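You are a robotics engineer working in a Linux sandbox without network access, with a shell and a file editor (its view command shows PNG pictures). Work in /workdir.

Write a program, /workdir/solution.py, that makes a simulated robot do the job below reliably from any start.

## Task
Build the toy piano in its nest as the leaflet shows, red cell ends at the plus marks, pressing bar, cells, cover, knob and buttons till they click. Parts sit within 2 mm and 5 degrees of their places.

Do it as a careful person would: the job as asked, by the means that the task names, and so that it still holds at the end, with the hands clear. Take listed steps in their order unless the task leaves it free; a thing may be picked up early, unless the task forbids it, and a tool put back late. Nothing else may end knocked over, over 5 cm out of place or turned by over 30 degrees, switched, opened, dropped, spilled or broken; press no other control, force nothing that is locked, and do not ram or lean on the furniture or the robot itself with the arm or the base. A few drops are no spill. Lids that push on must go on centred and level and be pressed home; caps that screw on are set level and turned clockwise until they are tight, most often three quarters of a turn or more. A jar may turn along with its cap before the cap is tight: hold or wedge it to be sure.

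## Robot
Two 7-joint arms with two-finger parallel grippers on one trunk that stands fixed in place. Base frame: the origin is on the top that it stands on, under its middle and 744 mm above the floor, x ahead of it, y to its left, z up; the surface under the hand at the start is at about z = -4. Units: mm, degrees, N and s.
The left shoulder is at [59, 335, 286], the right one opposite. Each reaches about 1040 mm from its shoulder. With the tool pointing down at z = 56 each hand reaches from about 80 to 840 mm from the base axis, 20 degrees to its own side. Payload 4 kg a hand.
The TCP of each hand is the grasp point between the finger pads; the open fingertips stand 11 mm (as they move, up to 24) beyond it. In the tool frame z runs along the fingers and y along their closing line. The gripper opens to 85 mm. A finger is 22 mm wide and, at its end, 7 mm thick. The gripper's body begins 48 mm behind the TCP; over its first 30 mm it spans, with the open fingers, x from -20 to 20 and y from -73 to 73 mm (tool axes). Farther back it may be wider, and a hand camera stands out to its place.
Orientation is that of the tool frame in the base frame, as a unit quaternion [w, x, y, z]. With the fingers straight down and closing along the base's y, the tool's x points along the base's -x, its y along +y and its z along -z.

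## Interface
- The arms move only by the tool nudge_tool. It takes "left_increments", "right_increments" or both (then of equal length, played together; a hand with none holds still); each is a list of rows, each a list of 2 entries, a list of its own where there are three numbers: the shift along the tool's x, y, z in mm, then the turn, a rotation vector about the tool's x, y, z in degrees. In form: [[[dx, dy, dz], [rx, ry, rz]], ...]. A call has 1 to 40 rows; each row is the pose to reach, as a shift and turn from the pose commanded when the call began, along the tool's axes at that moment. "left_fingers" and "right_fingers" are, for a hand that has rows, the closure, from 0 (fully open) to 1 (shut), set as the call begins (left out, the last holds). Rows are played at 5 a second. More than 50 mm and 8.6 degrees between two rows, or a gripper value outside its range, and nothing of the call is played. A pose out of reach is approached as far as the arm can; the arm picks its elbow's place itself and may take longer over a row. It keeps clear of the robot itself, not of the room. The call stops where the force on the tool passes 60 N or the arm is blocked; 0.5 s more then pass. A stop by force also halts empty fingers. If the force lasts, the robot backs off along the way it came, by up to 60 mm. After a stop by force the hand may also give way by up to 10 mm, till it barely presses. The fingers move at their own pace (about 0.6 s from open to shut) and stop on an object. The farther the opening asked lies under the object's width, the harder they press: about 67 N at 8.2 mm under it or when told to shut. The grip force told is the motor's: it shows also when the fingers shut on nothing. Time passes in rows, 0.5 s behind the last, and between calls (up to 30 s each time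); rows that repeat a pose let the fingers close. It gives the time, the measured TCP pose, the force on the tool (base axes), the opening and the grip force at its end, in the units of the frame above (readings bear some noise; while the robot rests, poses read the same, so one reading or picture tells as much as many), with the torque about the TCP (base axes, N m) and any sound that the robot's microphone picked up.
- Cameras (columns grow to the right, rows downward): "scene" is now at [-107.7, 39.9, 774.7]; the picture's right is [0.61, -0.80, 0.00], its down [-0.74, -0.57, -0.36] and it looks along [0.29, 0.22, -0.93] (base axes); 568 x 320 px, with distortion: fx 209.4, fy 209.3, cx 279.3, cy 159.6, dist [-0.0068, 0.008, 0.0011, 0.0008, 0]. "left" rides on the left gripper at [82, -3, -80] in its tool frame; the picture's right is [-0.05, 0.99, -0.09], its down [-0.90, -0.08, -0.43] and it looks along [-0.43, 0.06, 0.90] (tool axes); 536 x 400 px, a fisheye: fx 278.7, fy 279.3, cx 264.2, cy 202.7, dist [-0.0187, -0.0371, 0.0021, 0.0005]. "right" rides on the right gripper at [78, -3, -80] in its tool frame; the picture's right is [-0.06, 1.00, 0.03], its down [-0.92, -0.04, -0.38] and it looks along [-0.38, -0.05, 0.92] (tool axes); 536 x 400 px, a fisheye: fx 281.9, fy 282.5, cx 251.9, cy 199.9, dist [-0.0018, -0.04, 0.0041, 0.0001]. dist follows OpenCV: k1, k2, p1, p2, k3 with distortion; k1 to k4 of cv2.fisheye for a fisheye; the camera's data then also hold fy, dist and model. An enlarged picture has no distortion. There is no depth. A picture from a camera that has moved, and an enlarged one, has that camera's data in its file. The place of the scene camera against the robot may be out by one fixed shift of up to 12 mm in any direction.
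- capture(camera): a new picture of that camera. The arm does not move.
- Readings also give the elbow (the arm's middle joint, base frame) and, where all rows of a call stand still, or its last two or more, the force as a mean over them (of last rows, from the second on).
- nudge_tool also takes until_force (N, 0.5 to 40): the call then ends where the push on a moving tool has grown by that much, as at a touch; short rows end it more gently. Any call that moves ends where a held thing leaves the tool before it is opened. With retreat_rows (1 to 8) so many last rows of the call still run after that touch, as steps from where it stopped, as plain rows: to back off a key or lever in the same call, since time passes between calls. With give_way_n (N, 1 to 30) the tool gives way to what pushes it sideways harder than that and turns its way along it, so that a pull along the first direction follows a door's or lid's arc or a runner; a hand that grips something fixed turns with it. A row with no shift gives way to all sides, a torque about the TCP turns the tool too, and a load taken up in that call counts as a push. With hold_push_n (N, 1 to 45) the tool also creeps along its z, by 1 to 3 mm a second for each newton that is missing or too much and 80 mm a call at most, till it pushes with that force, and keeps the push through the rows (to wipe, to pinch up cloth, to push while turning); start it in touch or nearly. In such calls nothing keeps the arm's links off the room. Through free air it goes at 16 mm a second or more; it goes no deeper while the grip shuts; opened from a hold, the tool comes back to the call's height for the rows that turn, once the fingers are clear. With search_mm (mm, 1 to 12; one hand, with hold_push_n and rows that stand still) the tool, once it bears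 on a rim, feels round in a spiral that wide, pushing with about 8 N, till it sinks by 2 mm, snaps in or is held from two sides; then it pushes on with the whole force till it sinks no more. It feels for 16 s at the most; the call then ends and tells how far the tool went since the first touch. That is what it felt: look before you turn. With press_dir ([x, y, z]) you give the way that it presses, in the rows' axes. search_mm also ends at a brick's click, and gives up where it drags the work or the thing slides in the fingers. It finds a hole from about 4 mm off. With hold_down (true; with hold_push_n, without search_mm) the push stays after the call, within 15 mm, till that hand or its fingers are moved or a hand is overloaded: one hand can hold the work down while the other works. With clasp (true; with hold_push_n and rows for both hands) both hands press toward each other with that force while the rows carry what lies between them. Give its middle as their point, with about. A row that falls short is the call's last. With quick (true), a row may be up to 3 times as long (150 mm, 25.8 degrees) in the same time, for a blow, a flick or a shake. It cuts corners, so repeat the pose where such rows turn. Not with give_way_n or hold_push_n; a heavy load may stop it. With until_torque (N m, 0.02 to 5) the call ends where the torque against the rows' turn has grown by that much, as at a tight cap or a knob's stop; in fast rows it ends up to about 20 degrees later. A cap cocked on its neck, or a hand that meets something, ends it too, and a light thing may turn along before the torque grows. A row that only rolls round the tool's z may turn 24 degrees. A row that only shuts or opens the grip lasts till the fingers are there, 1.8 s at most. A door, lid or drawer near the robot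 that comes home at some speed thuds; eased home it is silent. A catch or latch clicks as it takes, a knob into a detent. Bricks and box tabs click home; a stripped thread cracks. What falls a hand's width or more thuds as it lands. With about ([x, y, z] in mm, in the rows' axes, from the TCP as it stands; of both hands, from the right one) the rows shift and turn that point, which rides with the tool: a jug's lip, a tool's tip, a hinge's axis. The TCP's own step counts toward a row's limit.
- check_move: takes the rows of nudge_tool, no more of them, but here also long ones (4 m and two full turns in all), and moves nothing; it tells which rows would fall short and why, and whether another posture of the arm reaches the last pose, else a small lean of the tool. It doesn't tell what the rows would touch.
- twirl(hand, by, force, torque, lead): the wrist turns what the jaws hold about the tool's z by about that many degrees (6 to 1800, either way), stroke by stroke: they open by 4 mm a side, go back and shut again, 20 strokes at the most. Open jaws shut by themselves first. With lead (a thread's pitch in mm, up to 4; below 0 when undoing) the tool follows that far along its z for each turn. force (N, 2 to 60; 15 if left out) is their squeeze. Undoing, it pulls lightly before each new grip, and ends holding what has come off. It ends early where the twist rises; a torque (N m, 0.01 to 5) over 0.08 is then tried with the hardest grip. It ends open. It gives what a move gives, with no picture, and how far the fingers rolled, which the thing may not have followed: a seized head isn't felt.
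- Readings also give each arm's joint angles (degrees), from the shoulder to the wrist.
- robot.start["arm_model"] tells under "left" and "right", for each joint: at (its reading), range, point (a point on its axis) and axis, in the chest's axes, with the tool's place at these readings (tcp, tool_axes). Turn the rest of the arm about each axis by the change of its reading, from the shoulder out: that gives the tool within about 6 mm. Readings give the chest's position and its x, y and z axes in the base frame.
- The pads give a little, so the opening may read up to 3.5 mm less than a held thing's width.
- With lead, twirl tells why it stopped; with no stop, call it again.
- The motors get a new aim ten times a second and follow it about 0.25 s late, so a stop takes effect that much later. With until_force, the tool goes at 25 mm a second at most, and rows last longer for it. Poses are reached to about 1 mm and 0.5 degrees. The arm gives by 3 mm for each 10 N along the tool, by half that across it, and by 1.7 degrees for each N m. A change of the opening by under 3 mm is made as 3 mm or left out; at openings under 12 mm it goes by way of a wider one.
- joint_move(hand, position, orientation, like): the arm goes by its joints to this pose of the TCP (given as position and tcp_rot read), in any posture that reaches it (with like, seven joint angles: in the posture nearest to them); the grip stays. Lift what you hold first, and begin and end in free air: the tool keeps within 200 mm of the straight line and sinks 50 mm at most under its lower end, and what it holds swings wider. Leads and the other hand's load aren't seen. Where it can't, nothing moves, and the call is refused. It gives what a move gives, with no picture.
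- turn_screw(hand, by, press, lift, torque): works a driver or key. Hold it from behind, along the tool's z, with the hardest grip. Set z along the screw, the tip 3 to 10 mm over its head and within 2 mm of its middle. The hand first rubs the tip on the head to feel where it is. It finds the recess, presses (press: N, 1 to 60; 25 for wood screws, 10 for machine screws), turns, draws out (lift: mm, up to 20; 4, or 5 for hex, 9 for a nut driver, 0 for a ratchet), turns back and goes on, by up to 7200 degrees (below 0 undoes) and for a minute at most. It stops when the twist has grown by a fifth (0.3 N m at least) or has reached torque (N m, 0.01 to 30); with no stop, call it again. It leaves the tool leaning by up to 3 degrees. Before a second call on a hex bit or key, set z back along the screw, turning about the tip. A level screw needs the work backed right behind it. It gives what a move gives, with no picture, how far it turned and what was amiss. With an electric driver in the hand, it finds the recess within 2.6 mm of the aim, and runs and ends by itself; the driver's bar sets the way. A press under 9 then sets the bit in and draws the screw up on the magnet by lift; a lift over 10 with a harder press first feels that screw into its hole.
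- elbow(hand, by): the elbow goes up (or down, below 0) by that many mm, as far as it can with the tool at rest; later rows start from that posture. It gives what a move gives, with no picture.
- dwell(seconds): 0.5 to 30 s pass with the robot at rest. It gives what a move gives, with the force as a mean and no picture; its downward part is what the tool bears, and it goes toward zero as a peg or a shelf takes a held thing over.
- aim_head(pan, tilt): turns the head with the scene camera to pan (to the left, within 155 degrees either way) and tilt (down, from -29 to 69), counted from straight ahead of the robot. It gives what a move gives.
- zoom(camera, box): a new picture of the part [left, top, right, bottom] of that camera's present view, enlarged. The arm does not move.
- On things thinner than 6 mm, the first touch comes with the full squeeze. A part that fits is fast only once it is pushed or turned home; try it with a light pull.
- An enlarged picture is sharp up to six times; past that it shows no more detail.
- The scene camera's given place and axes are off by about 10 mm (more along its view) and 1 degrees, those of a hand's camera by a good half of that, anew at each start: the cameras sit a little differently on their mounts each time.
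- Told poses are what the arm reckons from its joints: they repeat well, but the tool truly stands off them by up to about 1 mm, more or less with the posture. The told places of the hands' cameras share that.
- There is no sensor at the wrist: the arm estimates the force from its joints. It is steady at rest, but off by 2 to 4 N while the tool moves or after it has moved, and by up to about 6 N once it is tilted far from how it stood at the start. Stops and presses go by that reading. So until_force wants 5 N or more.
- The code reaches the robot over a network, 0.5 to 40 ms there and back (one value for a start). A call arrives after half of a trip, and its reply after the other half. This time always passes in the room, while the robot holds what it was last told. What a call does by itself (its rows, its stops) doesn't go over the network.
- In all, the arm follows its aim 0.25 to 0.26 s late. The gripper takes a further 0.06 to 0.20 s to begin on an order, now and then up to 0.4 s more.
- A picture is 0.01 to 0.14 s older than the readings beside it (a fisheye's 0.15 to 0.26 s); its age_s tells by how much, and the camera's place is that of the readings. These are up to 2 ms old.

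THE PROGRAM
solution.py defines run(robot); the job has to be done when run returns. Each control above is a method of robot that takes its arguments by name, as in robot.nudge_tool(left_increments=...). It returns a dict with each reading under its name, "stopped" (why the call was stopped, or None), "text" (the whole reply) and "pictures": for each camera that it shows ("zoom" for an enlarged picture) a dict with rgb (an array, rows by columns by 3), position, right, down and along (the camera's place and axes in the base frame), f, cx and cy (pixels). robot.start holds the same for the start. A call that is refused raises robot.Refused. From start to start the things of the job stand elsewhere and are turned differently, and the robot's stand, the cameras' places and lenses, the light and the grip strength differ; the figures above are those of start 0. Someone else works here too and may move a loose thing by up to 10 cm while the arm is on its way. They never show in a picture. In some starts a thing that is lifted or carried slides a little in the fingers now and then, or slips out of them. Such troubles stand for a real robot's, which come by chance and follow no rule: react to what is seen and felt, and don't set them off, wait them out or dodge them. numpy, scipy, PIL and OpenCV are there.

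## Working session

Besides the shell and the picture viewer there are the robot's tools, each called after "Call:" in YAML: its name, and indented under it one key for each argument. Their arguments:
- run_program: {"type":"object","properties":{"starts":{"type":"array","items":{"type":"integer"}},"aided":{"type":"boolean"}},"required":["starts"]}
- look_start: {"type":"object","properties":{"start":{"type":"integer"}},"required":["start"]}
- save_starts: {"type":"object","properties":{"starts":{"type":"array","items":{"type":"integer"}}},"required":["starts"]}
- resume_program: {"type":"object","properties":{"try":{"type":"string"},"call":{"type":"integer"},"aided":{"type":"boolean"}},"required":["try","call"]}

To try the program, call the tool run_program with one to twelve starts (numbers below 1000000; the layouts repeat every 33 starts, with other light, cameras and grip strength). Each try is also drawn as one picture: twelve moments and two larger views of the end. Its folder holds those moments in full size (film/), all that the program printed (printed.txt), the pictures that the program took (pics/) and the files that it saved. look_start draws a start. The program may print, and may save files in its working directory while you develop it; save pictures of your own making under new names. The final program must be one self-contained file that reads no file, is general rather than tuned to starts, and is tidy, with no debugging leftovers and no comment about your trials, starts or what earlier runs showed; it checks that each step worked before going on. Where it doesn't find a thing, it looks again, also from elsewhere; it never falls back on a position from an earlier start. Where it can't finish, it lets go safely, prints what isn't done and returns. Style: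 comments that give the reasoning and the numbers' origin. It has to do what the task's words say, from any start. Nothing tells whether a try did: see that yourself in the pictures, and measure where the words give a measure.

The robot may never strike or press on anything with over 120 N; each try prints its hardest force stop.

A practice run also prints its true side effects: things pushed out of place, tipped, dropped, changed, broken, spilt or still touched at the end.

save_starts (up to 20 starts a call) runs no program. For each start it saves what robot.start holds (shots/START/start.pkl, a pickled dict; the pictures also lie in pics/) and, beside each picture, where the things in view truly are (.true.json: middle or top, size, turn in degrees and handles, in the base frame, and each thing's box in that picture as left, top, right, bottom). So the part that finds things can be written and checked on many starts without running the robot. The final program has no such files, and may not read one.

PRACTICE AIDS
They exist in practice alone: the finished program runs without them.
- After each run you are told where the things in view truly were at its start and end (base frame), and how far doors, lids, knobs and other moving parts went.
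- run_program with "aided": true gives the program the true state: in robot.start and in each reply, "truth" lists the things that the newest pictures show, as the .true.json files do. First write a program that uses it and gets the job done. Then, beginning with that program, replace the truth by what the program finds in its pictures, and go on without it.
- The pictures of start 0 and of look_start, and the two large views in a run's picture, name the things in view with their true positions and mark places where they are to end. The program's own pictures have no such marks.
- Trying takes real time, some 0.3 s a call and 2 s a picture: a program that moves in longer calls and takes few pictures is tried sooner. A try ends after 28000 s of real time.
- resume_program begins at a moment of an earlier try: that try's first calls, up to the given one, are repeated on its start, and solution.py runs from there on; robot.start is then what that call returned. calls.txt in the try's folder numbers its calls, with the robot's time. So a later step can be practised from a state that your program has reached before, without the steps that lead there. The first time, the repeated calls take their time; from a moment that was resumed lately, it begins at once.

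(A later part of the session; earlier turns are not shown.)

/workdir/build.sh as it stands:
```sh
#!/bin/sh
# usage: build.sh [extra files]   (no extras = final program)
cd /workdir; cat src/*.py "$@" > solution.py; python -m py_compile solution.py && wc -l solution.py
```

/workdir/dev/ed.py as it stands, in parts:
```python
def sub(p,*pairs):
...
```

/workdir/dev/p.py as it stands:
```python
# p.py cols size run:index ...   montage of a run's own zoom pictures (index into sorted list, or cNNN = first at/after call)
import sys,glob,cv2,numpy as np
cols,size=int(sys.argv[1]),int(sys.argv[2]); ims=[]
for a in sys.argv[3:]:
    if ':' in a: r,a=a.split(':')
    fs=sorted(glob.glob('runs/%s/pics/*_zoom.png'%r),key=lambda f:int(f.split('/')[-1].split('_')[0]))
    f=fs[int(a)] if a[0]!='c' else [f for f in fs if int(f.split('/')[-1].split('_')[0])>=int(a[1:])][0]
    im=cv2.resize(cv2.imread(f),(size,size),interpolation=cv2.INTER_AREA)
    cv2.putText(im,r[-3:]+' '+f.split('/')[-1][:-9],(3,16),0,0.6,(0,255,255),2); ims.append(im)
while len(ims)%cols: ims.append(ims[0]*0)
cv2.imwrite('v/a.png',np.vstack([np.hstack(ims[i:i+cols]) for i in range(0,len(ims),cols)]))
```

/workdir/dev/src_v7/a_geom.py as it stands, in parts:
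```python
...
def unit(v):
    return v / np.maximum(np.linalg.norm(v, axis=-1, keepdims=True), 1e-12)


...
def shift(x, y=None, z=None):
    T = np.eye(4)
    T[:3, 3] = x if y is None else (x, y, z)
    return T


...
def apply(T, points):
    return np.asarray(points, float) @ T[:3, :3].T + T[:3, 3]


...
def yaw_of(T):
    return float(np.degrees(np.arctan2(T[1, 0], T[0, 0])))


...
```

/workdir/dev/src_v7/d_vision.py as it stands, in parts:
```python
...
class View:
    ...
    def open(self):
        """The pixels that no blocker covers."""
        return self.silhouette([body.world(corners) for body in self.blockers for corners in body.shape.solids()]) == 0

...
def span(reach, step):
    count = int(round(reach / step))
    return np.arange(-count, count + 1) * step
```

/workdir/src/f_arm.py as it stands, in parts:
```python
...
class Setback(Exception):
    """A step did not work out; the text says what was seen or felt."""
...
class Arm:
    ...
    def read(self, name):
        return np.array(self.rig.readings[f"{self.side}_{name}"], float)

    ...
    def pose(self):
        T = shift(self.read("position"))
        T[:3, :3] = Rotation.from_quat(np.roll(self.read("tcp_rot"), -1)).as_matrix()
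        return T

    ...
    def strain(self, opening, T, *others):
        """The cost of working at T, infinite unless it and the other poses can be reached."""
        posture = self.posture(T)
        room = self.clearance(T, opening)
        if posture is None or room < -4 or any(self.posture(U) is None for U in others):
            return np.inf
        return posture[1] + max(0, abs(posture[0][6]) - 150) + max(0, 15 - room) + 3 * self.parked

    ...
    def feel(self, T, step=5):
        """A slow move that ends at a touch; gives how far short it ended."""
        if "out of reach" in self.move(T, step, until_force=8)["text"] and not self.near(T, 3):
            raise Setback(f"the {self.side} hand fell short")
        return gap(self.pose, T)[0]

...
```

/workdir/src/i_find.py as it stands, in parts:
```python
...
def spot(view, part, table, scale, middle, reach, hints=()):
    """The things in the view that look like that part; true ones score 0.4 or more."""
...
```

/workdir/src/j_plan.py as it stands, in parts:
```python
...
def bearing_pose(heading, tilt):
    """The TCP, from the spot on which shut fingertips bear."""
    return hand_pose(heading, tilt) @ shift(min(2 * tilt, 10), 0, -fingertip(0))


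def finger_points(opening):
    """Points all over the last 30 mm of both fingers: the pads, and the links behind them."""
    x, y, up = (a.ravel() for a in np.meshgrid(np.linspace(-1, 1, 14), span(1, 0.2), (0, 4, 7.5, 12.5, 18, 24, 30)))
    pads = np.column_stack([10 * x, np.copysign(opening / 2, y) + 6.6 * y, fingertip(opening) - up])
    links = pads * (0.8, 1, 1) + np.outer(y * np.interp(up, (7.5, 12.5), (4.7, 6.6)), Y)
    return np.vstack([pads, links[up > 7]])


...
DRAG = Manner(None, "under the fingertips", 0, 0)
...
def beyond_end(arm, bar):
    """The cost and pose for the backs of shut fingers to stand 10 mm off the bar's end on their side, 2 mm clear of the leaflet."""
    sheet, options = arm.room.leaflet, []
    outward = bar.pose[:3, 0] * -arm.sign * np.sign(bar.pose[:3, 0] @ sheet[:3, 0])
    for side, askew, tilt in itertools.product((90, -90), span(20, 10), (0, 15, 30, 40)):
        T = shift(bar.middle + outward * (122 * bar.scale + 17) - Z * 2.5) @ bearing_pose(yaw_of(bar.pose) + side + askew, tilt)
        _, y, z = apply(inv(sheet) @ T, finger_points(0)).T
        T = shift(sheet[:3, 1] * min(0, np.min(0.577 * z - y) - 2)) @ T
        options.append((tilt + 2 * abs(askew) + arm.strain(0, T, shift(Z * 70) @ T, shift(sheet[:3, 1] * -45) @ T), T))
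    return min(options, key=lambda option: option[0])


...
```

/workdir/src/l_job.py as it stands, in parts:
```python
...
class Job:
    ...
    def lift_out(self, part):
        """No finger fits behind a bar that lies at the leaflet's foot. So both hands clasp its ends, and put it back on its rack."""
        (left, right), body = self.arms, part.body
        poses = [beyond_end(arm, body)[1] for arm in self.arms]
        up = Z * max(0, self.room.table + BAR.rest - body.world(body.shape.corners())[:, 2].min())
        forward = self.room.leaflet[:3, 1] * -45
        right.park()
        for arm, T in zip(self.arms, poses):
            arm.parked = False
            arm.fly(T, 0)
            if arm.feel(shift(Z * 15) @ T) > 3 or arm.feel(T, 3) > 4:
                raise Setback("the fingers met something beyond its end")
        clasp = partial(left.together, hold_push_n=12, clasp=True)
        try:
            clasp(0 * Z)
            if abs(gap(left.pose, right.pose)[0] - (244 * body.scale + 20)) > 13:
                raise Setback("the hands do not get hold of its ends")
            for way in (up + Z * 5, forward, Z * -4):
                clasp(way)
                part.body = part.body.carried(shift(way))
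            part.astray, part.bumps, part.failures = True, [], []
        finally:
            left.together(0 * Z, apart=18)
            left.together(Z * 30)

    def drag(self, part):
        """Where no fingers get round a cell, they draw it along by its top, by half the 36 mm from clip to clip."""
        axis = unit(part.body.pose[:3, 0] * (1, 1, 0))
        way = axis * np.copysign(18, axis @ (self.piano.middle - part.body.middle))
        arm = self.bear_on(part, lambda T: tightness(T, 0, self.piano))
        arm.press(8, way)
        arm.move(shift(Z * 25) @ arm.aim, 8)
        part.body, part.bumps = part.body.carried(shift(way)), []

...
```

```bash
cd /workdir; grep -E "PLAN|SETBACK|drag" runs/097_start348/dev.txt | grep -v "fit#\|view\|fly<" | sed 's/ q \[.*//' | cut -c1-170 | head -16;  awk '$1>335 && $1<420 {printf "%s:%d:%s ", $1,$2,substr($4,1,1)}' runs/088_start361/calls.txt
```

```text
 875.7 PLAN cell 3 [422.33 308.41  12.56] tilt 0 SLIDE
 914.6    c75 nudge l press<drag<advance 6 {'hold_push_n': 8.0, 'press_dir': [-0.0, 0.0, 1.0]} p [425.2, 323.5, 42.5] F [0.3, -3.3, 6.5] o 0.0 32.4
 916.3    c76 nudge l move<drag<advance 6  p [424.4, 325.1, 64.4] F [-0.3, 1.3, -0.8] o 0.0 34.0
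 923.9 PLAN cell 3 [424.07 309.83  11.99] tilt 1 left Pinch [0 0 0] 50.4 -90 45 165 sp8 loc [69. 61.  7.] yaw 6 sl 9 lean 1 
 987.2 SETBACK cell 3: it slipped out of the fingers
1006.8 SETBACK cell 3: it is not where it was thought to be
1036.1 PLAN cell 3 [205.88 -31.6    2.36] tilt 1 left Grip [0 0] 14.3 0 0 8 sp8 loc [483. -75.  -3.] yaw 87 sl -0 lean 0 
1085.1 SETBACK All parts are fitted, but these do not look right: cover, purple knob, red button, yellow button, green button.
336:574:n 337:574:z 338:574:z 339:574:z 340:576:n 341:576:z 342:576:z 343:576:z 344:578:n 345:580:n 346:582:n 347:583:n 348:584:n 349:586:n 350:586:z 351:586:z 352:591:n 353:594:e 354:595:n 355:595:z 356:596:z 357:600:n 358:600:z 359:603:n 360:606:n 361:606:z 362:608:n 363:608:z 364:616:z 365:620:n 366:620:e 367:621:n 368:621:z 369:625:n 370:625:z 371:630:n 372:631:e 373:632:n 374:635:n 375:636:e 376:637:n 377:637:z 378:641:n 379:644:n 380:644:z 381:646:n 382:646:z 383:656:z 384:659:n 385:659:z 386:662:n 387:662:z 388:664:n 389:664:z 390:680:n 391:683:n 392:685:e 393:686:n 394:689:n 395:691:n 396:695:n 397:699:n 398:702:n 399:704:e 400:705:n 401:708:n 402:710:n 403:712:n 404:715:n 405:717:n 406:719:n 407:720:n 408:721:n 409:723:n 410:728:n 411:732:n 412:735:n 413:735:z 414:740:n 415:744:n 416:746:e 417:747:n 418:751:n 419:752:e 
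```

```bash
cd /workdir; python3 - <<'E'
exec(open('/workdir/dev/ed.py').read())
sub('l_job.py', """by half the 36 mm from clip to clip.\"\"\"
        axis = unit(part.body.pose[:3, 0] * (1, 1, 0))
        way = axis * np.copysign(18, axis @ (self.piano.middle - part.body.middle))
""", """by half the 36 mm from clip to clip.

        A clip may block it, so they draw toward the piano's middle and away from it by turns.
        \"\"\"
        axis = unit(part.body.pose[:3, 0] * (1, 1, 0))
        way = axis * np.copysign(18, axis @ (part.body.middle - self.piano.middle)) * (-1) ** part.failures.count(DRAG)
""")
E
dev/b.sh 'UPTO=11; SEATED=10; TRIES=5' 089_start361 69
```

```text
3149 solution.py
```

Call:
resume_program:
  try: "088_start361"
  call: 351

```text
start 361: the program ran to its end; ended at 730 s after 48 calls; force stops 0; side effects: none; picture: runs/098_start361/film.png
truly, at the start (base frame, mm): contact board middle [464.0, 333.0, 13.0], turned 88.0 degrees; dome strip middle [508.0, 329.0, 14.0], turned -94.0 degrees; red piano key middle [54.0, 505.0, 6.0], turned 10.0 degrees; orange piano key middle [344.0, 619.0, 10.0], turned -83.0 degrees; yellow piano key middle [364.0, 828.0, 6.0], turned 74.0 degrees; green piano key middle [620.0, 703.0, 6.0], turned -34.0 degrees; teal piano key middle [314.0, 688.0, 10.0], turned 85.0 degrees; blue piano key middle [489.0, 730.0, 10.0], turned -168.0 degrees; purple piano key middle [632.0, 575.0, 6.0], turned 95.0 degrees; pink piano key middle [414.0, 574.0, 10.0], turned 82.0 degrees; large speaker middle [642.0, -96.0, 5.0], turned 98.0 degrees; key bar middle [569.0, 310.0, 11.0], turned 82.0 degrees; dry cell middle [378.0, 107.0, 11.0], turned -14.0 degrees; dry cell middle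 [382.0, 22.0, 15.0], turned -94.0 degrees; dry cell middle [351.0, -139.0, 6.0], turned 96.0 degrees; piano cover middle [223.0, 59.0, 22.0], turned 71.0 degrees
truly, at the end (base frame, mm): contact board middle [268.0, 347.0, 12.0], turned 86.0 degrees; dome strip middle [268.0, 347.0, 18.0], turned -95.0 degrees; red piano key middle [303.0, 439.0, 29.0], turned -94.0 degrees; orange piano key middle [301.0, 413.0, 29.0], turned -95.0 degrees; yellow piano key middle [298.0, 385.0, 29.0], turned -95.0 degrees; green piano key middle [296.0, 358.0, 29.0], turned -94.0 degrees; teal piano key middle [294.0, 331.0, 29.0], turned -95.0 degrees; blue piano key middle [292.0, 304.0, 29.0], turned -94.0 degrees; purple piano key middle [290.0, 277.0, 29.0], turned -94.0 degrees; pink piano key middle [288.0, 250.0, 29.0], turned -95.0 degrees; large speaker middle [642.0, -96.0, 5.0], turned 98.0 degrees; key bar middle [577.0, 309.0, 3.0], turned 86.0 degrees; dry cell middle [378.0, 107.0, 11.0], turned -14.0 degrees; dry cell middle [382.0, 22.0, 15.0], turned -94.0 degrees; dry cell middle [351.0, -139.0, 6.0], turned 96.0 degrees; piano cover middle [223.0, 59.0, 22.0], turned 71.0 degrees
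key bar: it is not where it was thought to be
key bar: it is not where it was thought to be
key bar: it is not where it was thought to be
key bar: the fingers met something beyond its end
key bar: it is not where it was thought to be
Stopped, as enough. Not fitted: key bar, speaker, cell 1, cell 2, cell 3, cover, purple knob, red button, yellow button, green button.
```

```bash
cd /workdir; grep -E "PLAN|SETBACK|FALLEN|lift_out|spot.*bar" runs/098_start361/dev.txt | grep -v "fit#\| view\|fly<" | sed 's/ q \[[^]]*\]//' | cut -c1-190 | head -50
```

```text
 594.6   spot 0 key bar 0.24[575 313] 0.24[575 313]
 594.6   spot 1 key bar 0.46[576 319] 0.46[580 383] 0.40[570 247] 0.34[582 401] 0.31[576 335] 0.28[576 365] 0.27[590 461]
 594.6 SETBACK key bar: it is not where it was thought to be
 609.0 FALLEN #6 key bar [4, 3, 2] sc 0.29 n 1176 [575.06 306.08   6.03] up [-0.    0.39  0.92] cpu 12 []
 609.0   spot 5 key bar 0.46[577 317] 0.45[573 251] 0.42[583 383] 0.32[589 439] 0.32[579 367] 0.28[581 335] 0.27[573 235]
 609.0 SETBACK key bar: it is not where it was thought to be
 624.9   spot 6 key bar 0.53[570 316] 0.45[576 386] 0.42[566 244] 0.34[578 412] 0.32[568 318] 0.27[586 476]
 629.6   spot 7 key bar 0.47[435 330] 0.40[431 266] 0.35[367 486] 0.34[369 486] 0.34[439 402]
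 646.5 FALLEN #13 key bar [10, 9, 8] sc 0.13 n 1176 [424.35 333.63  49.42] up [0. 0. 1.] cpu 11 []
 646.5   spot 11 key bar 0.84[566 307] 0.47[563 256] 0.47[571 370] 0.30[415 486] 0.31[563 262] 0.31[579 432] 0.30[429 484] 0.30[565 332]
 646.5 SETBACK key bar: it is not where it was thought to be
 666.5 FALLEN #18 key bar [14, 13, 12] sc 0.58 n 1168 [576.56 308.     2.06] up [-0.    0.09  1.  ] cpu 12 []
 666.5   spot 14 key bar 0.47[577 320] 0.44[573 256] 0.40[581 382] 0.29[575 334] 0.31[577 386] 0.29[573 282] 0.31[587 430] 0.23[687 326]
 666.5 PLAN key bar [576.56 308.     2.06] tilt 0 SLIDE
 692.1    c104 nudge l move<feel<lift_out 10 {'until_force': 8.0} p [578.7, 444.9, 38.4] F [1.0, 1.1, 1.9] o 0.0 51.9  
 694.0    c105 nudge l move<feel<lift_out 8 {'until_force': 8.0} p [578.7, 444.4, 28.3] F [-0.7, 1.3, 1.9] o 0.0 58.5 STOP stopped in row 7 (left hand): the force on the tool changed by as m
 694.0 SETBACK key bar: the fingers met something beyond its end
 707.9 FALLEN #22 key bar [17, 16, 15] sc 0.31 n 1176 [575.55 306.95   5.17] up [-0.    0.41  0.91] cpu 13 []
 707.9   spot 18 key bar 0.47[577 318] 0.46[573 252] 0.39[583 396] 0.30[581 336] 0.27[579 388] 0.28[573 238] 0.28[575 336] 0.27[589 436]
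 707.9 SETBACK key bar: it is not where it was thought to be
 707.9 SETBACK Stopped, as enough. Not fitted: key bar, speaker, cell 1, cell 2, cell 3, cover, purple knob, red button, yellow button, green button.
```

```bash
cd /workdir; python3 dev/p.py 3 500 098_start361:14 13 088_start361:c459 c540 c563 c599; awk '$1>=398 && $1<414 {printf "%s:%s:%s ", $1,$2,substr($4,1,1)}' runs/088_start361/calls.txt;  awk '$1>=420 && $1<475 {printf "%s:%d:%s ", $1,$2,substr($4,1,1)}' runs/088_start361/calls.txt
```

```text
398:702.8:n 399:704.4:e 400:705.5:n 401:708.0:n 402:710.1:n 403:712.6:n 404:715.1:n 405:717.6:n 406:719.1:n 407:720.4:n 408:721.9:n 409:723.2:n 410:728.2:n 411:732.0:n 412:735.5:n 413:735.5:z 420:753:n 421:758:n 422:762:n 423:762:z 424:765:n 425:765:z 426:775:z 427:779:n 428:779:z 429:783:n 430:783:z 431:788:n 432:788:z 433:794:n 434:794:z 435:798:n 436:798:z 437:804:n 438:809:n 439:810:e 440:811:n 441:811:z 442:816:n 443:819:n 444:819:z 445:824:n 446:827:n 447:827:z 448:833:n 449:834:e 450:835:n 451:835:z 452:841:n 453:845:n 454:845:z 455:851:n 456:856:n 457:856:z 458:861:n 459:865:n 460:866:e 461:867:n 462:867:z 463:873:n 464:873:z 465:879:n 466:879:z 467:885:n 468:887:e 469:888:n 470:892:n 471:893:e 472:894:n 473:894:z 474:899:n 
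```

View /workdir/v/a.png

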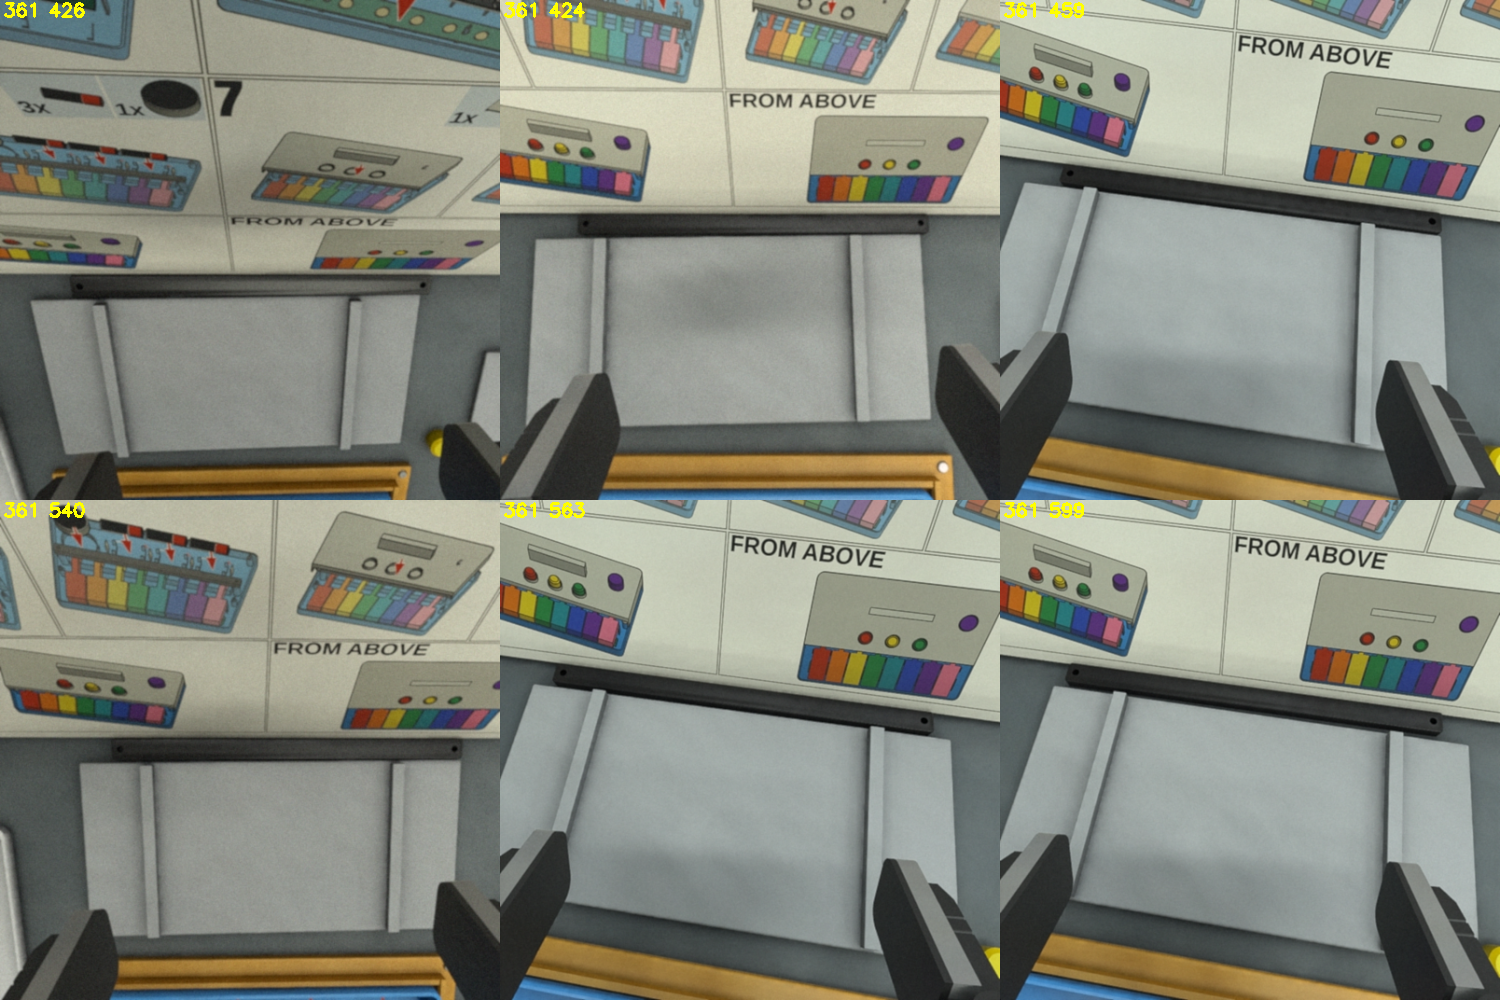

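```bash
cd /workdir; python3 - <<'E'
exec(open('/workdir/dev/ed.py').read())
sub('l_job.py', """arm.feel(T, 3) > 4:
                raise Setback("the fingers met something beyond its end")
""", """arm.feel(T, 3) > 6:
                raise Setback("the fingers met something beyond its end")
""")
E
dev/b.sh 'UPTO=11; SEATED=10; TRIES=3; FALL=("key bar",566,307,86)' 089_start361 69
```

```text
3149 solution.py
```

Call:
resume_program:
  try: "088_start361"
  call: 351

```text
start 361: the program ran to its end; ended at 763 s after 61 calls; force stops 0; side effects: none; picture: runs/099_start361/film.png
truly, at the start (base frame, mm): contact board middle [464.0, 333.0, 13.0], turned 88.0 degrees; dome strip middle [508.0, 329.0, 14.0], turned -94.0 degrees; red piano key middle [54.0, 505.0, 6.0], turned 10.0 degrees; orange piano key middle [344.0, 619.0, 10.0], turned -83.0 degrees; yellow piano key middle [364.0, 828.0, 6.0], turned 74.0 degrees; green piano key middle [620.0, 703.0, 6.0], turned -34.0 degrees; teal piano key middle [314.0, 688.0, 10.0], turned 85.0 degrees; blue piano key middle [489.0, 730.0, 10.0], turned -168.0 degrees; purple piano key middle [632.0, 575.0, 6.0], turned 95.0 degrees; pink piano key middle [414.0, 574.0, 10.0], turned 82.0 degrees; large speaker middle [642.0, -96.0, 5.0], turned 98.0 degrees; key bar middle [569.0, 310.0, 11.0], turned 82.0 degrees; dry cell middle [378.0, 107.0, 11.0], turned -14.0 degrees; dry cell middle [382.0, 22.0, 15.0], turned -94.0 degrees; dry cell middle [351.0, -139.0, 6.0], turned 96.0 degrees; piano cover middle [223.0, 59.0, 22.0], turned 71.0 degrees
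truly, at the end (base frame, mm): contact board middle [268.0, 347.0, 12.0], turned 86.0 degrees; dome strip middle [268.0, 347.0, 18.0], turned -95.0 degrees; red piano key middle [303.0, 439.0, 29.0], turned -94.0 degrees; orange piano key middle [301.0, 413.0, 29.0], turned -95.0 degrees; yellow piano key middle [298.0, 385.0, 29.0], turned -95.0 degrees; green piano key middle [296.0, 358.0, 29.0], turned -94.0 degrees; teal piano key middle [294.0, 331.0, 29.0], turned -95.0 degrees; blue piano key middle [292.0, 304.0, 29.0], turned -94.0 degrees; purple piano key middle [290.0, 277.0, 29.0], turned -94.0 degrees; pink piano key middle [288.0, 250.0, 29.0], turned -95.0 degrees; large speaker middle [642.0, -96.0, 5.0], turned 98.0 degrees; key bar middle [578.0, 328.0, 3.0], turned 86.0 degrees; dry cell middle [378.0, 107.0, 11.0], turned -14.0 degrees; dry cell middle [382.0, 22.0, 15.0], turned -94.0 degrees; dry cell middle [351.0, -139.0, 6.0], turned 96.0 degrees; piano cover middle [223.0, 59.0, 22.0], turned 71.0 degrees
key bar: the hands do not get hold of its ends
key bar: it is not where it was thought to be
key bar: it is not where it was thought to be
Stopped, as enough. Not fitted: key bar, speaker, cell 1, cell 2, cell 3, cover, purple knob, red button, yellow button, green button.
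```

```bash
cd /workdir; grep -E "PLAN|SETBACK|FALLEN|lift_out" runs/099_start361/dev.txt | grep -v "fit#\| view\|fly<" | sed 's/ q \[[^]]*\]//' | cut -c1-190 | head -30; grep -l "lift_out" runs/*/dev.txt | tr '\n' ' '
```

```text
 597.8 FALLEN #4 key bar [2, 1, 0] sc 0.45 n 1176 [575.08 307.36   4.3 ] up [-0.01  0.46  0.89] cpu 12 []
 597.8 PLAN key bar [575.08 307.36   4.3 ] tilt 0 SLIDE
 623.0    c80 nudge l move<feel<lift_out 9 {'until_force': 8.0} p [579.7, 443.8, 39.9] F [1.2, 0.2, 2.3] o 0.0 51.3  
 625.0    c81 nudge l move<feel<lift_out 7 {'until_force': 8.0} p [580.0, 443.4, 28.2] F [-0.7, -0.5, 4.1] o 0.0 51.3 STOP stopped in row 7 (left hand): the force on the tool changed by as m
 639.7    c85 elbow r lift_out<advance<install 0  p [560.2, 173.0, 77.2] F [0.4, 1.5, -2.2] o 0.0 48.8  {'right hand out of reach, approached as far as the arm can': 'row 1'}
 643.4    c87 nudge r move<feel<lift_out 10 {'until_force': 8.0} p [560.6, 172.5, 41.6] F [1.2, -2.3, -0.5] o 0.0 49.5  
 645.3    c88 nudge r move<feel<lift_out 7 {'until_force': 8.0} p [559.7, 172.6, 26.7] F [2.4, 0.1, -1.4] o 0.0 49.5  
 647.8    c89 nudge l together<lift_out<advance 10 {'hold_push_n': 12.0, 'clasp': 1.0} p [578.7, 413.8, 30.2] F [-0.3, 4.8, 6.0] o 0.0 52.0  
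 650.3    c90 nudge l together<lift_out<advance 10  p [580.1, 428.2, 30.1] F [-0.1, -2.4, 5.8] o 0.0 58.8  
 652.8    c91 nudge l together<lift_out<advance 10  p [579.2, 430.4, 58.0] F [0.1, -0.5, -0.7] o 0.0 51.4  
 652.8 SETBACK key bar: the hands do not get hold of its ends
 706.8 FALLEN #8 key bar [5, 4, 3] sc 0.24 n 1176 [576.03 326.66   5.89] up [-0.01 -0.64  0.77] cpu 12 []
 706.8 SETBACK key bar: it is not where it was thought to be
 745.4 FALLEN #15 key bar [11, 10, 9] sc 0.14 n 1176 [424.55 332.74  49.89] up [-0.01 -0.    1.  ] cpu 12 []
 745.4 SETBACK key bar: it is not where it was thought to be
 745.4 SETBACK Stopped, as enough. Not fitted: key bar, speaker, cell 1, cell 2, cell 3, cover, purple knob, red button, yellow button, green button.
runs/072_start300/dev.txt runs/073_start253/dev.txt runs/098_start361/dev.txt runs/099_start361/dev.txt 
```

```bash
cd /workdir; python3 - <<'E'
exec(open('/workdir/dev/ed.py').read())
sub('j_plan.py', """        options.append((tilt + 2 * abs(askew) + arm.strain(0, T, shift(Z * 70) @ T, shift(sheet[:3, 1] * -45) @ T), T))
""", """        # From the rack's plate, which is 5 mm thick, they would ride over the bar; a corner fits into the groove behind it.
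        points = apply(T, finger_points(0))
        lowest = points[(points - bar.middle) @ sheet[:3, 1] < -8, 2].min(initial=np.inf) - arm.room.table
        cost = tilt + 2 * abs(askew) + 25 * max(0, 5 - lowest)
        options.append((cost + arm.strain(0, T, shift(Z * 70) @ T, shift(sheet[:3, 1] * -45) @ T), T))
""", """    for side, askew, tilt in itertools.product((90, -90), span(20, 10), (0, 15, 30, 40)):
        T = shift(bar.middle + outward * (122 * bar.scale + 17) - Z * 2.5) @ bearing_pose(yaw_of(bar.pose) + side + askew, tilt)
""", """    spot = bar.middle + outward * (122 * bar.scale + 17)
    # In that shadow, an end that lies on the table may seem to be 3 mm higher.
    spot[2] = spot[2] - 2.5 if spot[2] > arm.room.table + 8 else arm.room.table + 1.5
    for side, askew, tilt in itertools.product((90, -90), span(20, 10), (0, 15, 30, 40)):
        T = shift(spot) @ bearing_pose(yaw_of(bar.pose) + side + askew, tilt)
""")
sub('j_plan.py', "    spot = bar.middle", "    place = bar.middle", "spot[2] = spot[2] - 2.5 if spot[2] >", "place[2] = place[2] - 2.5 if place[2] >", "T = shift(spot) @ bearing", "T = shift(place) @ bearing")
E
dev/b.sh 'UPTO=11; SEATED=10; TRIES=4; FALL=("key bar",566,307,86)' 089_start361 69
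```

```text
3156 solution.py
```

Call:
resume_program:
  try: "088_start361"
  call: 351

```text
start 361: the program ran to its end; ended at 803 s after 93 calls; force stops 0; side effects: none; picture: runs/100_start361/film.png
truly, at the start (base frame, mm): contact board middle [464.0, 333.0, 13.0], turned 88.0 degrees; dome strip middle [508.0, 329.0, 14.0], turned -94.0 degrees; red piano key middle [54.0, 505.0, 6.0], turned 10.0 degrees; orange piano key middle [344.0, 619.0, 10.0], turned -83.0 degrees; yellow piano key middle [364.0, 828.0, 6.0], turned 74.0 degrees; green piano key middle [620.0, 703.0, 6.0], turned -34.0 degrees; teal piano key middle [314.0, 688.0, 10.0], turned 85.0 degrees; blue piano key middle [489.0, 730.0, 10.0], turned -168.0 degrees; purple piano key middle [632.0, 575.0, 6.0], turned 95.0 degrees; pink piano key middle [414.0, 574.0, 10.0], turned 82.0 degrees; large speaker middle [642.0, -96.0, 5.0], turned 98.0 degrees; key bar middle [569.0, 310.0, 11.0], turned 82.0 degrees; dry cell middle [378.0, 107.0, 11.0], turned -14.0 degrees; dry cell middle [382.0, 22.0, 15.0], turned -94.0 degrees; dry cell middle [351.0, -139.0, 6.0], turned 96.0 degrees; piano cover middle [223.0, 59.0, 22.0], turned 71.0 degrees
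truly, at the end (base frame, mm): contact board middle [268.0, 347.0, 12.0], turned 86.0 degrees; dome strip middle [268.0, 347.0, 18.0], turned -95.0 degrees; red piano key middle [303.0, 439.0, 29.0], turned -94.0 degrees; orange piano key middle [301.0, 412.0, 29.0], turned -95.0 degrees; yellow piano key middle [298.0, 385.0, 29.0], turned -95.0 degrees; green piano key middle [296.0, 358.0, 29.0], turned -94.0 degrees; teal piano key middle [294.0, 331.0, 29.0], turned -95.0 degrees; blue piano key middle [292.0, 304.0, 29.0], turned -94.0 degrees; purple piano key middle [290.0, 277.0, 29.0], turned -94.0 degrees; pink piano key middle [288.0, 249.0, 29.0], turned -95.0 degrees; large speaker middle [642.0, -96.0, 5.0], turned 98.0 degrees; key bar middle [338.0, 341.0, 38.0], turned -94.0 degrees; dry cell middle [378.0, 107.0, 11.0], turned -14.0 degrees; dry cell middle [382.0, 22.0, 15.0], turned -94.0 degrees; dry cell middle [351.0, -139.0, 6.0], turned 96.0 degrees; piano cover middle [223.0, 59.0, 22.0], turned 71.0 degrees
key bar: it is not where it was thought to be
key bar: it is not where it was thought to be
All parts are fitted, but these do not look right: cover, purple knob, red button, yellow button, green button.
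```

```bash
cd /workdir; grep -E "PLAN|SETBACK|FALLEN|lift_out" runs/100_start361/dev.txt | grep -v "fit#\| view\|fly<" | sed 's/ q \[[^]]*\]//' | cut -c1-170 | head -24
```

```text
 597.9 FALLEN #4 key bar [2, 1, 0] sc 0.55 n 1168 [576.53 307.78   2.48] up [-0.    0.07  1.  ] cpu 12 []
 597.9 PLAN key bar [576.53 307.78   2.48] tilt 0 SLIDE
 623.9    c80 nudge l move<feel<lift_out 9 {'until_force': 8.0} p [582.9, 444.1, 40.9] F [-0.4, 2.0, 3.7] o 0.0 51.1  
 625.6    c81 nudge l move<feel<lift_out 8 {'until_force': 8.0} p [582.6, 443.7, 29.4] F [-1.5, -1.0, 0.2] o 0.0 51.5 STOP stopped in row 6 (left hand): the force on the 
 642.4    c85 nudge r move<feel<lift_out 10 {'until_force': 8.0} p [553.2, 173.4, 39.8] F [1.1, 0.2, 0.9] o 0.0 54.8  
 644.5    c86 nudge r move<feel<lift_out 8 {'until_force': 8.0} p [552.8, 173.1, 24.6] F [1.1, -0.6, 0.1] o 0.0 55.2  
 647.0    c87 nudge l together<lift_out<advance 10 {'hold_push_n': 12.0, 'clasp': 1.0} p [579.8, 430.9, 29.7] F [2.1, 10.7, 0.8] o 0.0 51.9  
 649.6    c88 nudge l together<lift_out<advance 10 {'hold_push_n': 12.0, 'clasp': 1.0} p [579.3, 430.0, 47.8] F [1.5, 11.9, -0.9] o 0.0 51.1  
 652.1    c89 nudge l together<lift_out<advance 10 {'hold_push_n': 12.0, 'clasp': 1.0} p [535.5, 433.0, 48.4] F [1.7, 11.2, 0.9] o 0.0 51.2  
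 654.6    c90 nudge l together<lift_out<advance 10 {'hold_push_n': 12.0, 'clasp': 1.0} p [535.8, 433.0, 43.5] F [1.3, 12.3, 2.6] o 0.0 51.2  
 657.1    c91 nudge l together<lift_out<advance 10  p [537.3, 443.2, 42.9] F [0.6, 0.3, -0.5] o 0.0 51.3  
 659.6    c92 nudge l together<lift_out<advance 10  p [537.5, 443.8, 73.0] F [0.0, 0.5, -0.9] o 0.0 51.5  
 692.5 FALLEN #8 key bar [5, 4, 3] sc 0.43 n 1176 [531.2  309.89  16.  ] up [-0. -0.  1.] cpu 12 []
 692.5 SETBACK key bar: it is not where it was thought to be
 722.4 FALLEN #13 key bar [9, 8, 7] sc 0.08 n 1176 [425.32 329.11  48.95] up [-0. -0.  1.] cpu 12 []
 722.4 SETBACK key bar: it is not where it was thought to be
 746.6 FALLEN #18 key bar [13, 12, 11] sc 0.56 n 1176 [531.33 309.69  16.42] up [-0. -0.  1.] cpu 11 []
 746.6 PLAN key bar [531.33 309.69  16.42] tilt 0 left Grip [28  0] 14 0 0 0 sp8 loc [ 18. 201.   8.] yaw -179 sl -0 lean 0 
 797.2 SETBACK All parts are fitted, but these do not look right: cover, purple knob, red button, yellow button, green button.
```

```bash
cd /workdir && ./build.sh && cp solution.py dev/final_v6.py && rm -rf dev/src_v8 && cp -r src dev/src_v8 && wc -l solution.py && python -m pyflakes solution.py 2>&1 | head; awk 'length>139' solution.py | wc -l; grep -n -i -E "start [0-9]|trial|earlier run|debug|open\(|pickle|savez|imwrite" solution.py | head; python -c "import ast;ast.parse(open('solution.py').read())"
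```

```text
2996 solution.py
2996 solution.py
python3.13: No module named pyflakes
0
564:    def open(self):
```

```bash
cd /workdir && diff dev/final_v5.py solution.py
```

```text
1526a1527
> BUTTON_HUES = dict(red=0, yellow=50, green=127)
1557a1559
>     twist: float = 0.0      # and by how many degrees the hand may be turned against that line
1624c1626
<             + [Pinch((0, 0, 0), tuple(X), 50.4, 3)], 12.3, rest=12, clicks=True)
---
>             + [Pinch((0, 0, 0), tuple(X), 50.4, 3, 9, 8)], 12.3, rest=12, clicks=True)
1659c1661
<         return 0 if self.kind is not BOARD or racked or tilt_of(self.body.pose) > 10 else 4 * max(0, 20 - abs(tilt))
---
>         return 0 if self.kind is not BOARD or racked or tilt_of(self.body.pose) > 30 else 4 * max(0, 20 - abs(tilt))
1664,1666c1666,1670
<     def coloured(kind, seats, seen, names):
<         _, order = linear_sum_assignment(wrap(np.subtract.outer(seen, [HUES[name] for name in names])) ** 2)
<         return [Part(f"{names[i]} {kind.name}", kind, seat, names[i], HUES[names[i]]) for i, seat in zip(order, seats)]
---
>     def coloured(kind, seats, seen, palette):
>         """The print's hues are off by up to 15 degrees, so the kit's colours are shared out as a whole."""
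>         names, wanted = zip(*palette.items())
>         _, order = linear_sum_assignment(wrap(np.subtract.outer(seen, wanted)) ** 2)
>         return [Part(f"{names[i]} {kind.name}", kind, seat, names[i], wanted[i]) for i, seat in zip(order, seats)]
1668d1671
<     names = list(HUES)
1671c1674
<             *coloured(KEY, [shift(x, 0, 12.8) for x in KEY_X], hues[:8], names),
---
>             *coloured(KEY, [shift(x, 0, 12.8) for x in KEY_X], hues[:8], HUES),
1676,1677c1679,1680
<             *coloured(KNOB, [shift(94, 27, 38.7)], hues[11:], names),
<             *coloured(BUTTON, [shift(x, -14, 38.7) for x in SOCKET_X], hues[8:11], names)]
---
>             *coloured(KNOB, [shift(94, 27, 38.7)], hues[11:], HUES),
>             *coloured(BUTTON, [shift(x, -14, 38.7) for x in SOCKET_X], hues[8:11], BUTTON_HUES)]
1881a1885,1886
>     if kind is CELL:
>         turns.append(turn(Y * -90))     # on its flat end
2016c2021
<     return np.interp(short, (1.5, 3.5), (0, 1)) @ (150, 60, 25, 10) + 4 * max(short[0], 0)
---
>     return np.interp(short, (1.5, 3.5), (0, 1)) @ (150, 60, 25, 10) + 4 * max(short[0], 0) + 12 * max(short[0] - 4, 0)
2038a2044,2050
>     def likeness(self, other):
>         """From 0 to 3, how much this pinch has in common with another manner."""
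>         if not isinstance(other.grip, Pinch) or other.grip.width != self.grip.width:
>             return 0
>         same_spot = other.grip.line == self.grip.line and np.linalg.norm(np.subtract(other.grip.place, self.grip.place)) < 7
>         return same_spot + (other.tilt == self.tilt) * (1 + (same_spot and other.heading == self.heading and other.arm is self.arm))
> 
2040c2052,2053
< CLASP = Manner(None, None, 0, 0)    # between both hands
---
> CLASP = Manner(None, "between both hands", 0, 0)
> DRAG = Manner(None, "under the fingertips", 0, 0)
2126,2129c2139,2142
<     for slide in span(pinch.play, 1):
<         U = T @ shift(X * slide)
<         shut = tightness(U, width, piano)
<         options += [(max(shut, tightness(U, width + spare, piano)) + 1.5 * abs(slide) + 3 * (TAKE_GAP - spare), U, spare)
---
>     for slide, twist in itertools.product(span(pinch.play, 1), span(pinch.twist, 4)):
>         U = T @ turn(T[2, :3] * twist) @ shift(X * slide)
>         shut, cost = tightness(U, width, piano), 1.5 * abs(slide) + 2 * abs(twist)
>         options += [(max(shut, tightness(U, width + spare, piano)) + cost + 3 * (TAKE_GAP - spare), U, spare)
2140c2153
<     poses = [(pinch, *pose) for pinch in pinches for pose in pinch_poses(pinch, part.body, (0, 20, 45))]
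---
>     poses = [(pinch, *pose) for pinch in pinches for pose in pinch_poses(pinch, part.body, (0, 10, 20, 32, 45))]
2149,2150c2162,2163
<             failed = sum(other.grip == pinch for other in part.failures) + part.failures.count(manner)
<             carry = Carry(cost + arm.strain(width + spare, T, raised(T, 70)) + 15 * failed, manner, grasp, grasp, spare)
---
>             failed = sum(manner.likeness(other) for other in part.failures)
>             carry = Carry(cost + arm.strain(width + spare, T, raised(T, 70)) + 10 * failed, manner, grasp, grasp, spare)
2186a2200,2202
>     place = bar.middle + outward * (122 * bar.scale + 17)
>     # In that shadow, an end that lies on the table may seem to be 3 mm higher.
>     place[2] = place[2] - 2.5 if place[2] > arm.room.table + 8 else arm.room.table + 1.5
2188c2204
<         T = shift(bar.middle + outward * (122 * bar.scale + 17) - Z * 2.5) @ bearing_pose(yaw_of(bar.pose) + side + askew, tilt)
---
>         T = shift(place) @ bearing_pose(yaw_of(bar.pose) + side + askew, tilt)
2191c2207,2211
<         options.append((tilt + 2 * abs(askew) + arm.strain(0, T, shift(Z * 70) @ T, shift(sheet[:3, 1] * -45) @ T), T))
---
>         # From the rack's plate, which is 5 mm thick, they would ride over the bar; a corner fits into the groove behind it.
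>         points = apply(T, finger_points(0))
>         lowest = points[(points - bar.middle) @ sheet[:3, 1] < -8, 2].min(initial=np.inf) - arm.room.table
>         cost = tilt + 2 * abs(askew) + 25 * max(0, 5 - lowest)
>         options.append((cost + arm.strain(0, T, shift(Z * 70) @ T, shift(sheet[:3, 1] * -45) @ T), T))
2568a2589,2591
>         if kind is CELL and covers(self.piano, body, -15) and self.piano.local(body.middle)[2] < 9:
>             # On the base's floor. A grasp costs that much where the piano is almost sure to stop the fingers.
>             options.append((270 + 40 * part.failures.count(DRAG), Carry(0, DRAG, None, None), None))
2602c2625,2627
<         if arm.feel(raised(T, grip.depth + 5)) > 3 or arm.feel(T, 3) > slack:
---
>         # Where the thin board lies askew between the pads, they have to get past its lower edge as well.
>         deeper = abs(body.pose[:3, 1] @ T[:3, 2]) * width / 2 * (kind is BOARD)
>         if arm.feel(raised(T, grip.depth + 5)) > 3 or arm.feel(raised(T, -deeper), 3) > slack + deeper:
2605c2630
<         if arm.pose[2, 3] > T[2, 3] + 0.7:
---
>         if arm.pose[2, 3] > T[2, 3] - deeper + 0.7:
2694c2719
<             if arm.feel(shift(Z * 15) @ T) > 3 or arm.feel(T, 3) > 4:
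---
>             if arm.feel(shift(Z * 15) @ T) > 3 or arm.feel(T, 3) > 6:
2708a2734,2745
>     def drag(self, part):
>         """Where no fingers get round a cell, they draw it along by its top, by half the 36 mm from clip to clip.
> 
>         A clip may block it, so they draw toward the piano's middle and away from it by turns.
>         """
>         axis = unit(part.body.pose[:3, 0] * (1, 1, 0))
>         way = axis * np.copysign(18, axis @ (part.body.middle - self.piano.middle)) * (-1) ** part.failures.count(DRAG)
>         arm = self.bear_on(part, lambda T: tightness(T, 0, self.piano))
>         arm.press(8, way)
>         arm.move(shift(Z * 25) @ arm.aim, 8)
>         part.body, part.bumps = part.body.carried(shift(way)), []
> 
2803,2804c2840,2841
<     def press_home(self, part):
<         """Presses with shut fingertips on the middle of the part's top, or toward a cell's higher end, till it clicks.
---
>     def bear_on(self, part, hindrance=lambda T: 0):
>         """Sets shut fingertips on the middle of the part's top, or toward a cell's higher end; gives the arm.
2813c2850
<             options.append((10 * tilt + arm.strain(0, T, shift(Z * 70) @ T) + arm.effort(T), arm, T))
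---
>             options.append((10 * tilt + arm.strain(0, T, shift(Z * 70) @ T) + arm.effort(T) + hindrance(T), arm, T))
2819a2857,2860
>         return arm
> 
>     def press_home(self, part):
>         arm = self.bear_on(part)
2854a2896,2897
>         if carry.manner == DRAG:
>             return self.drag(part)
```

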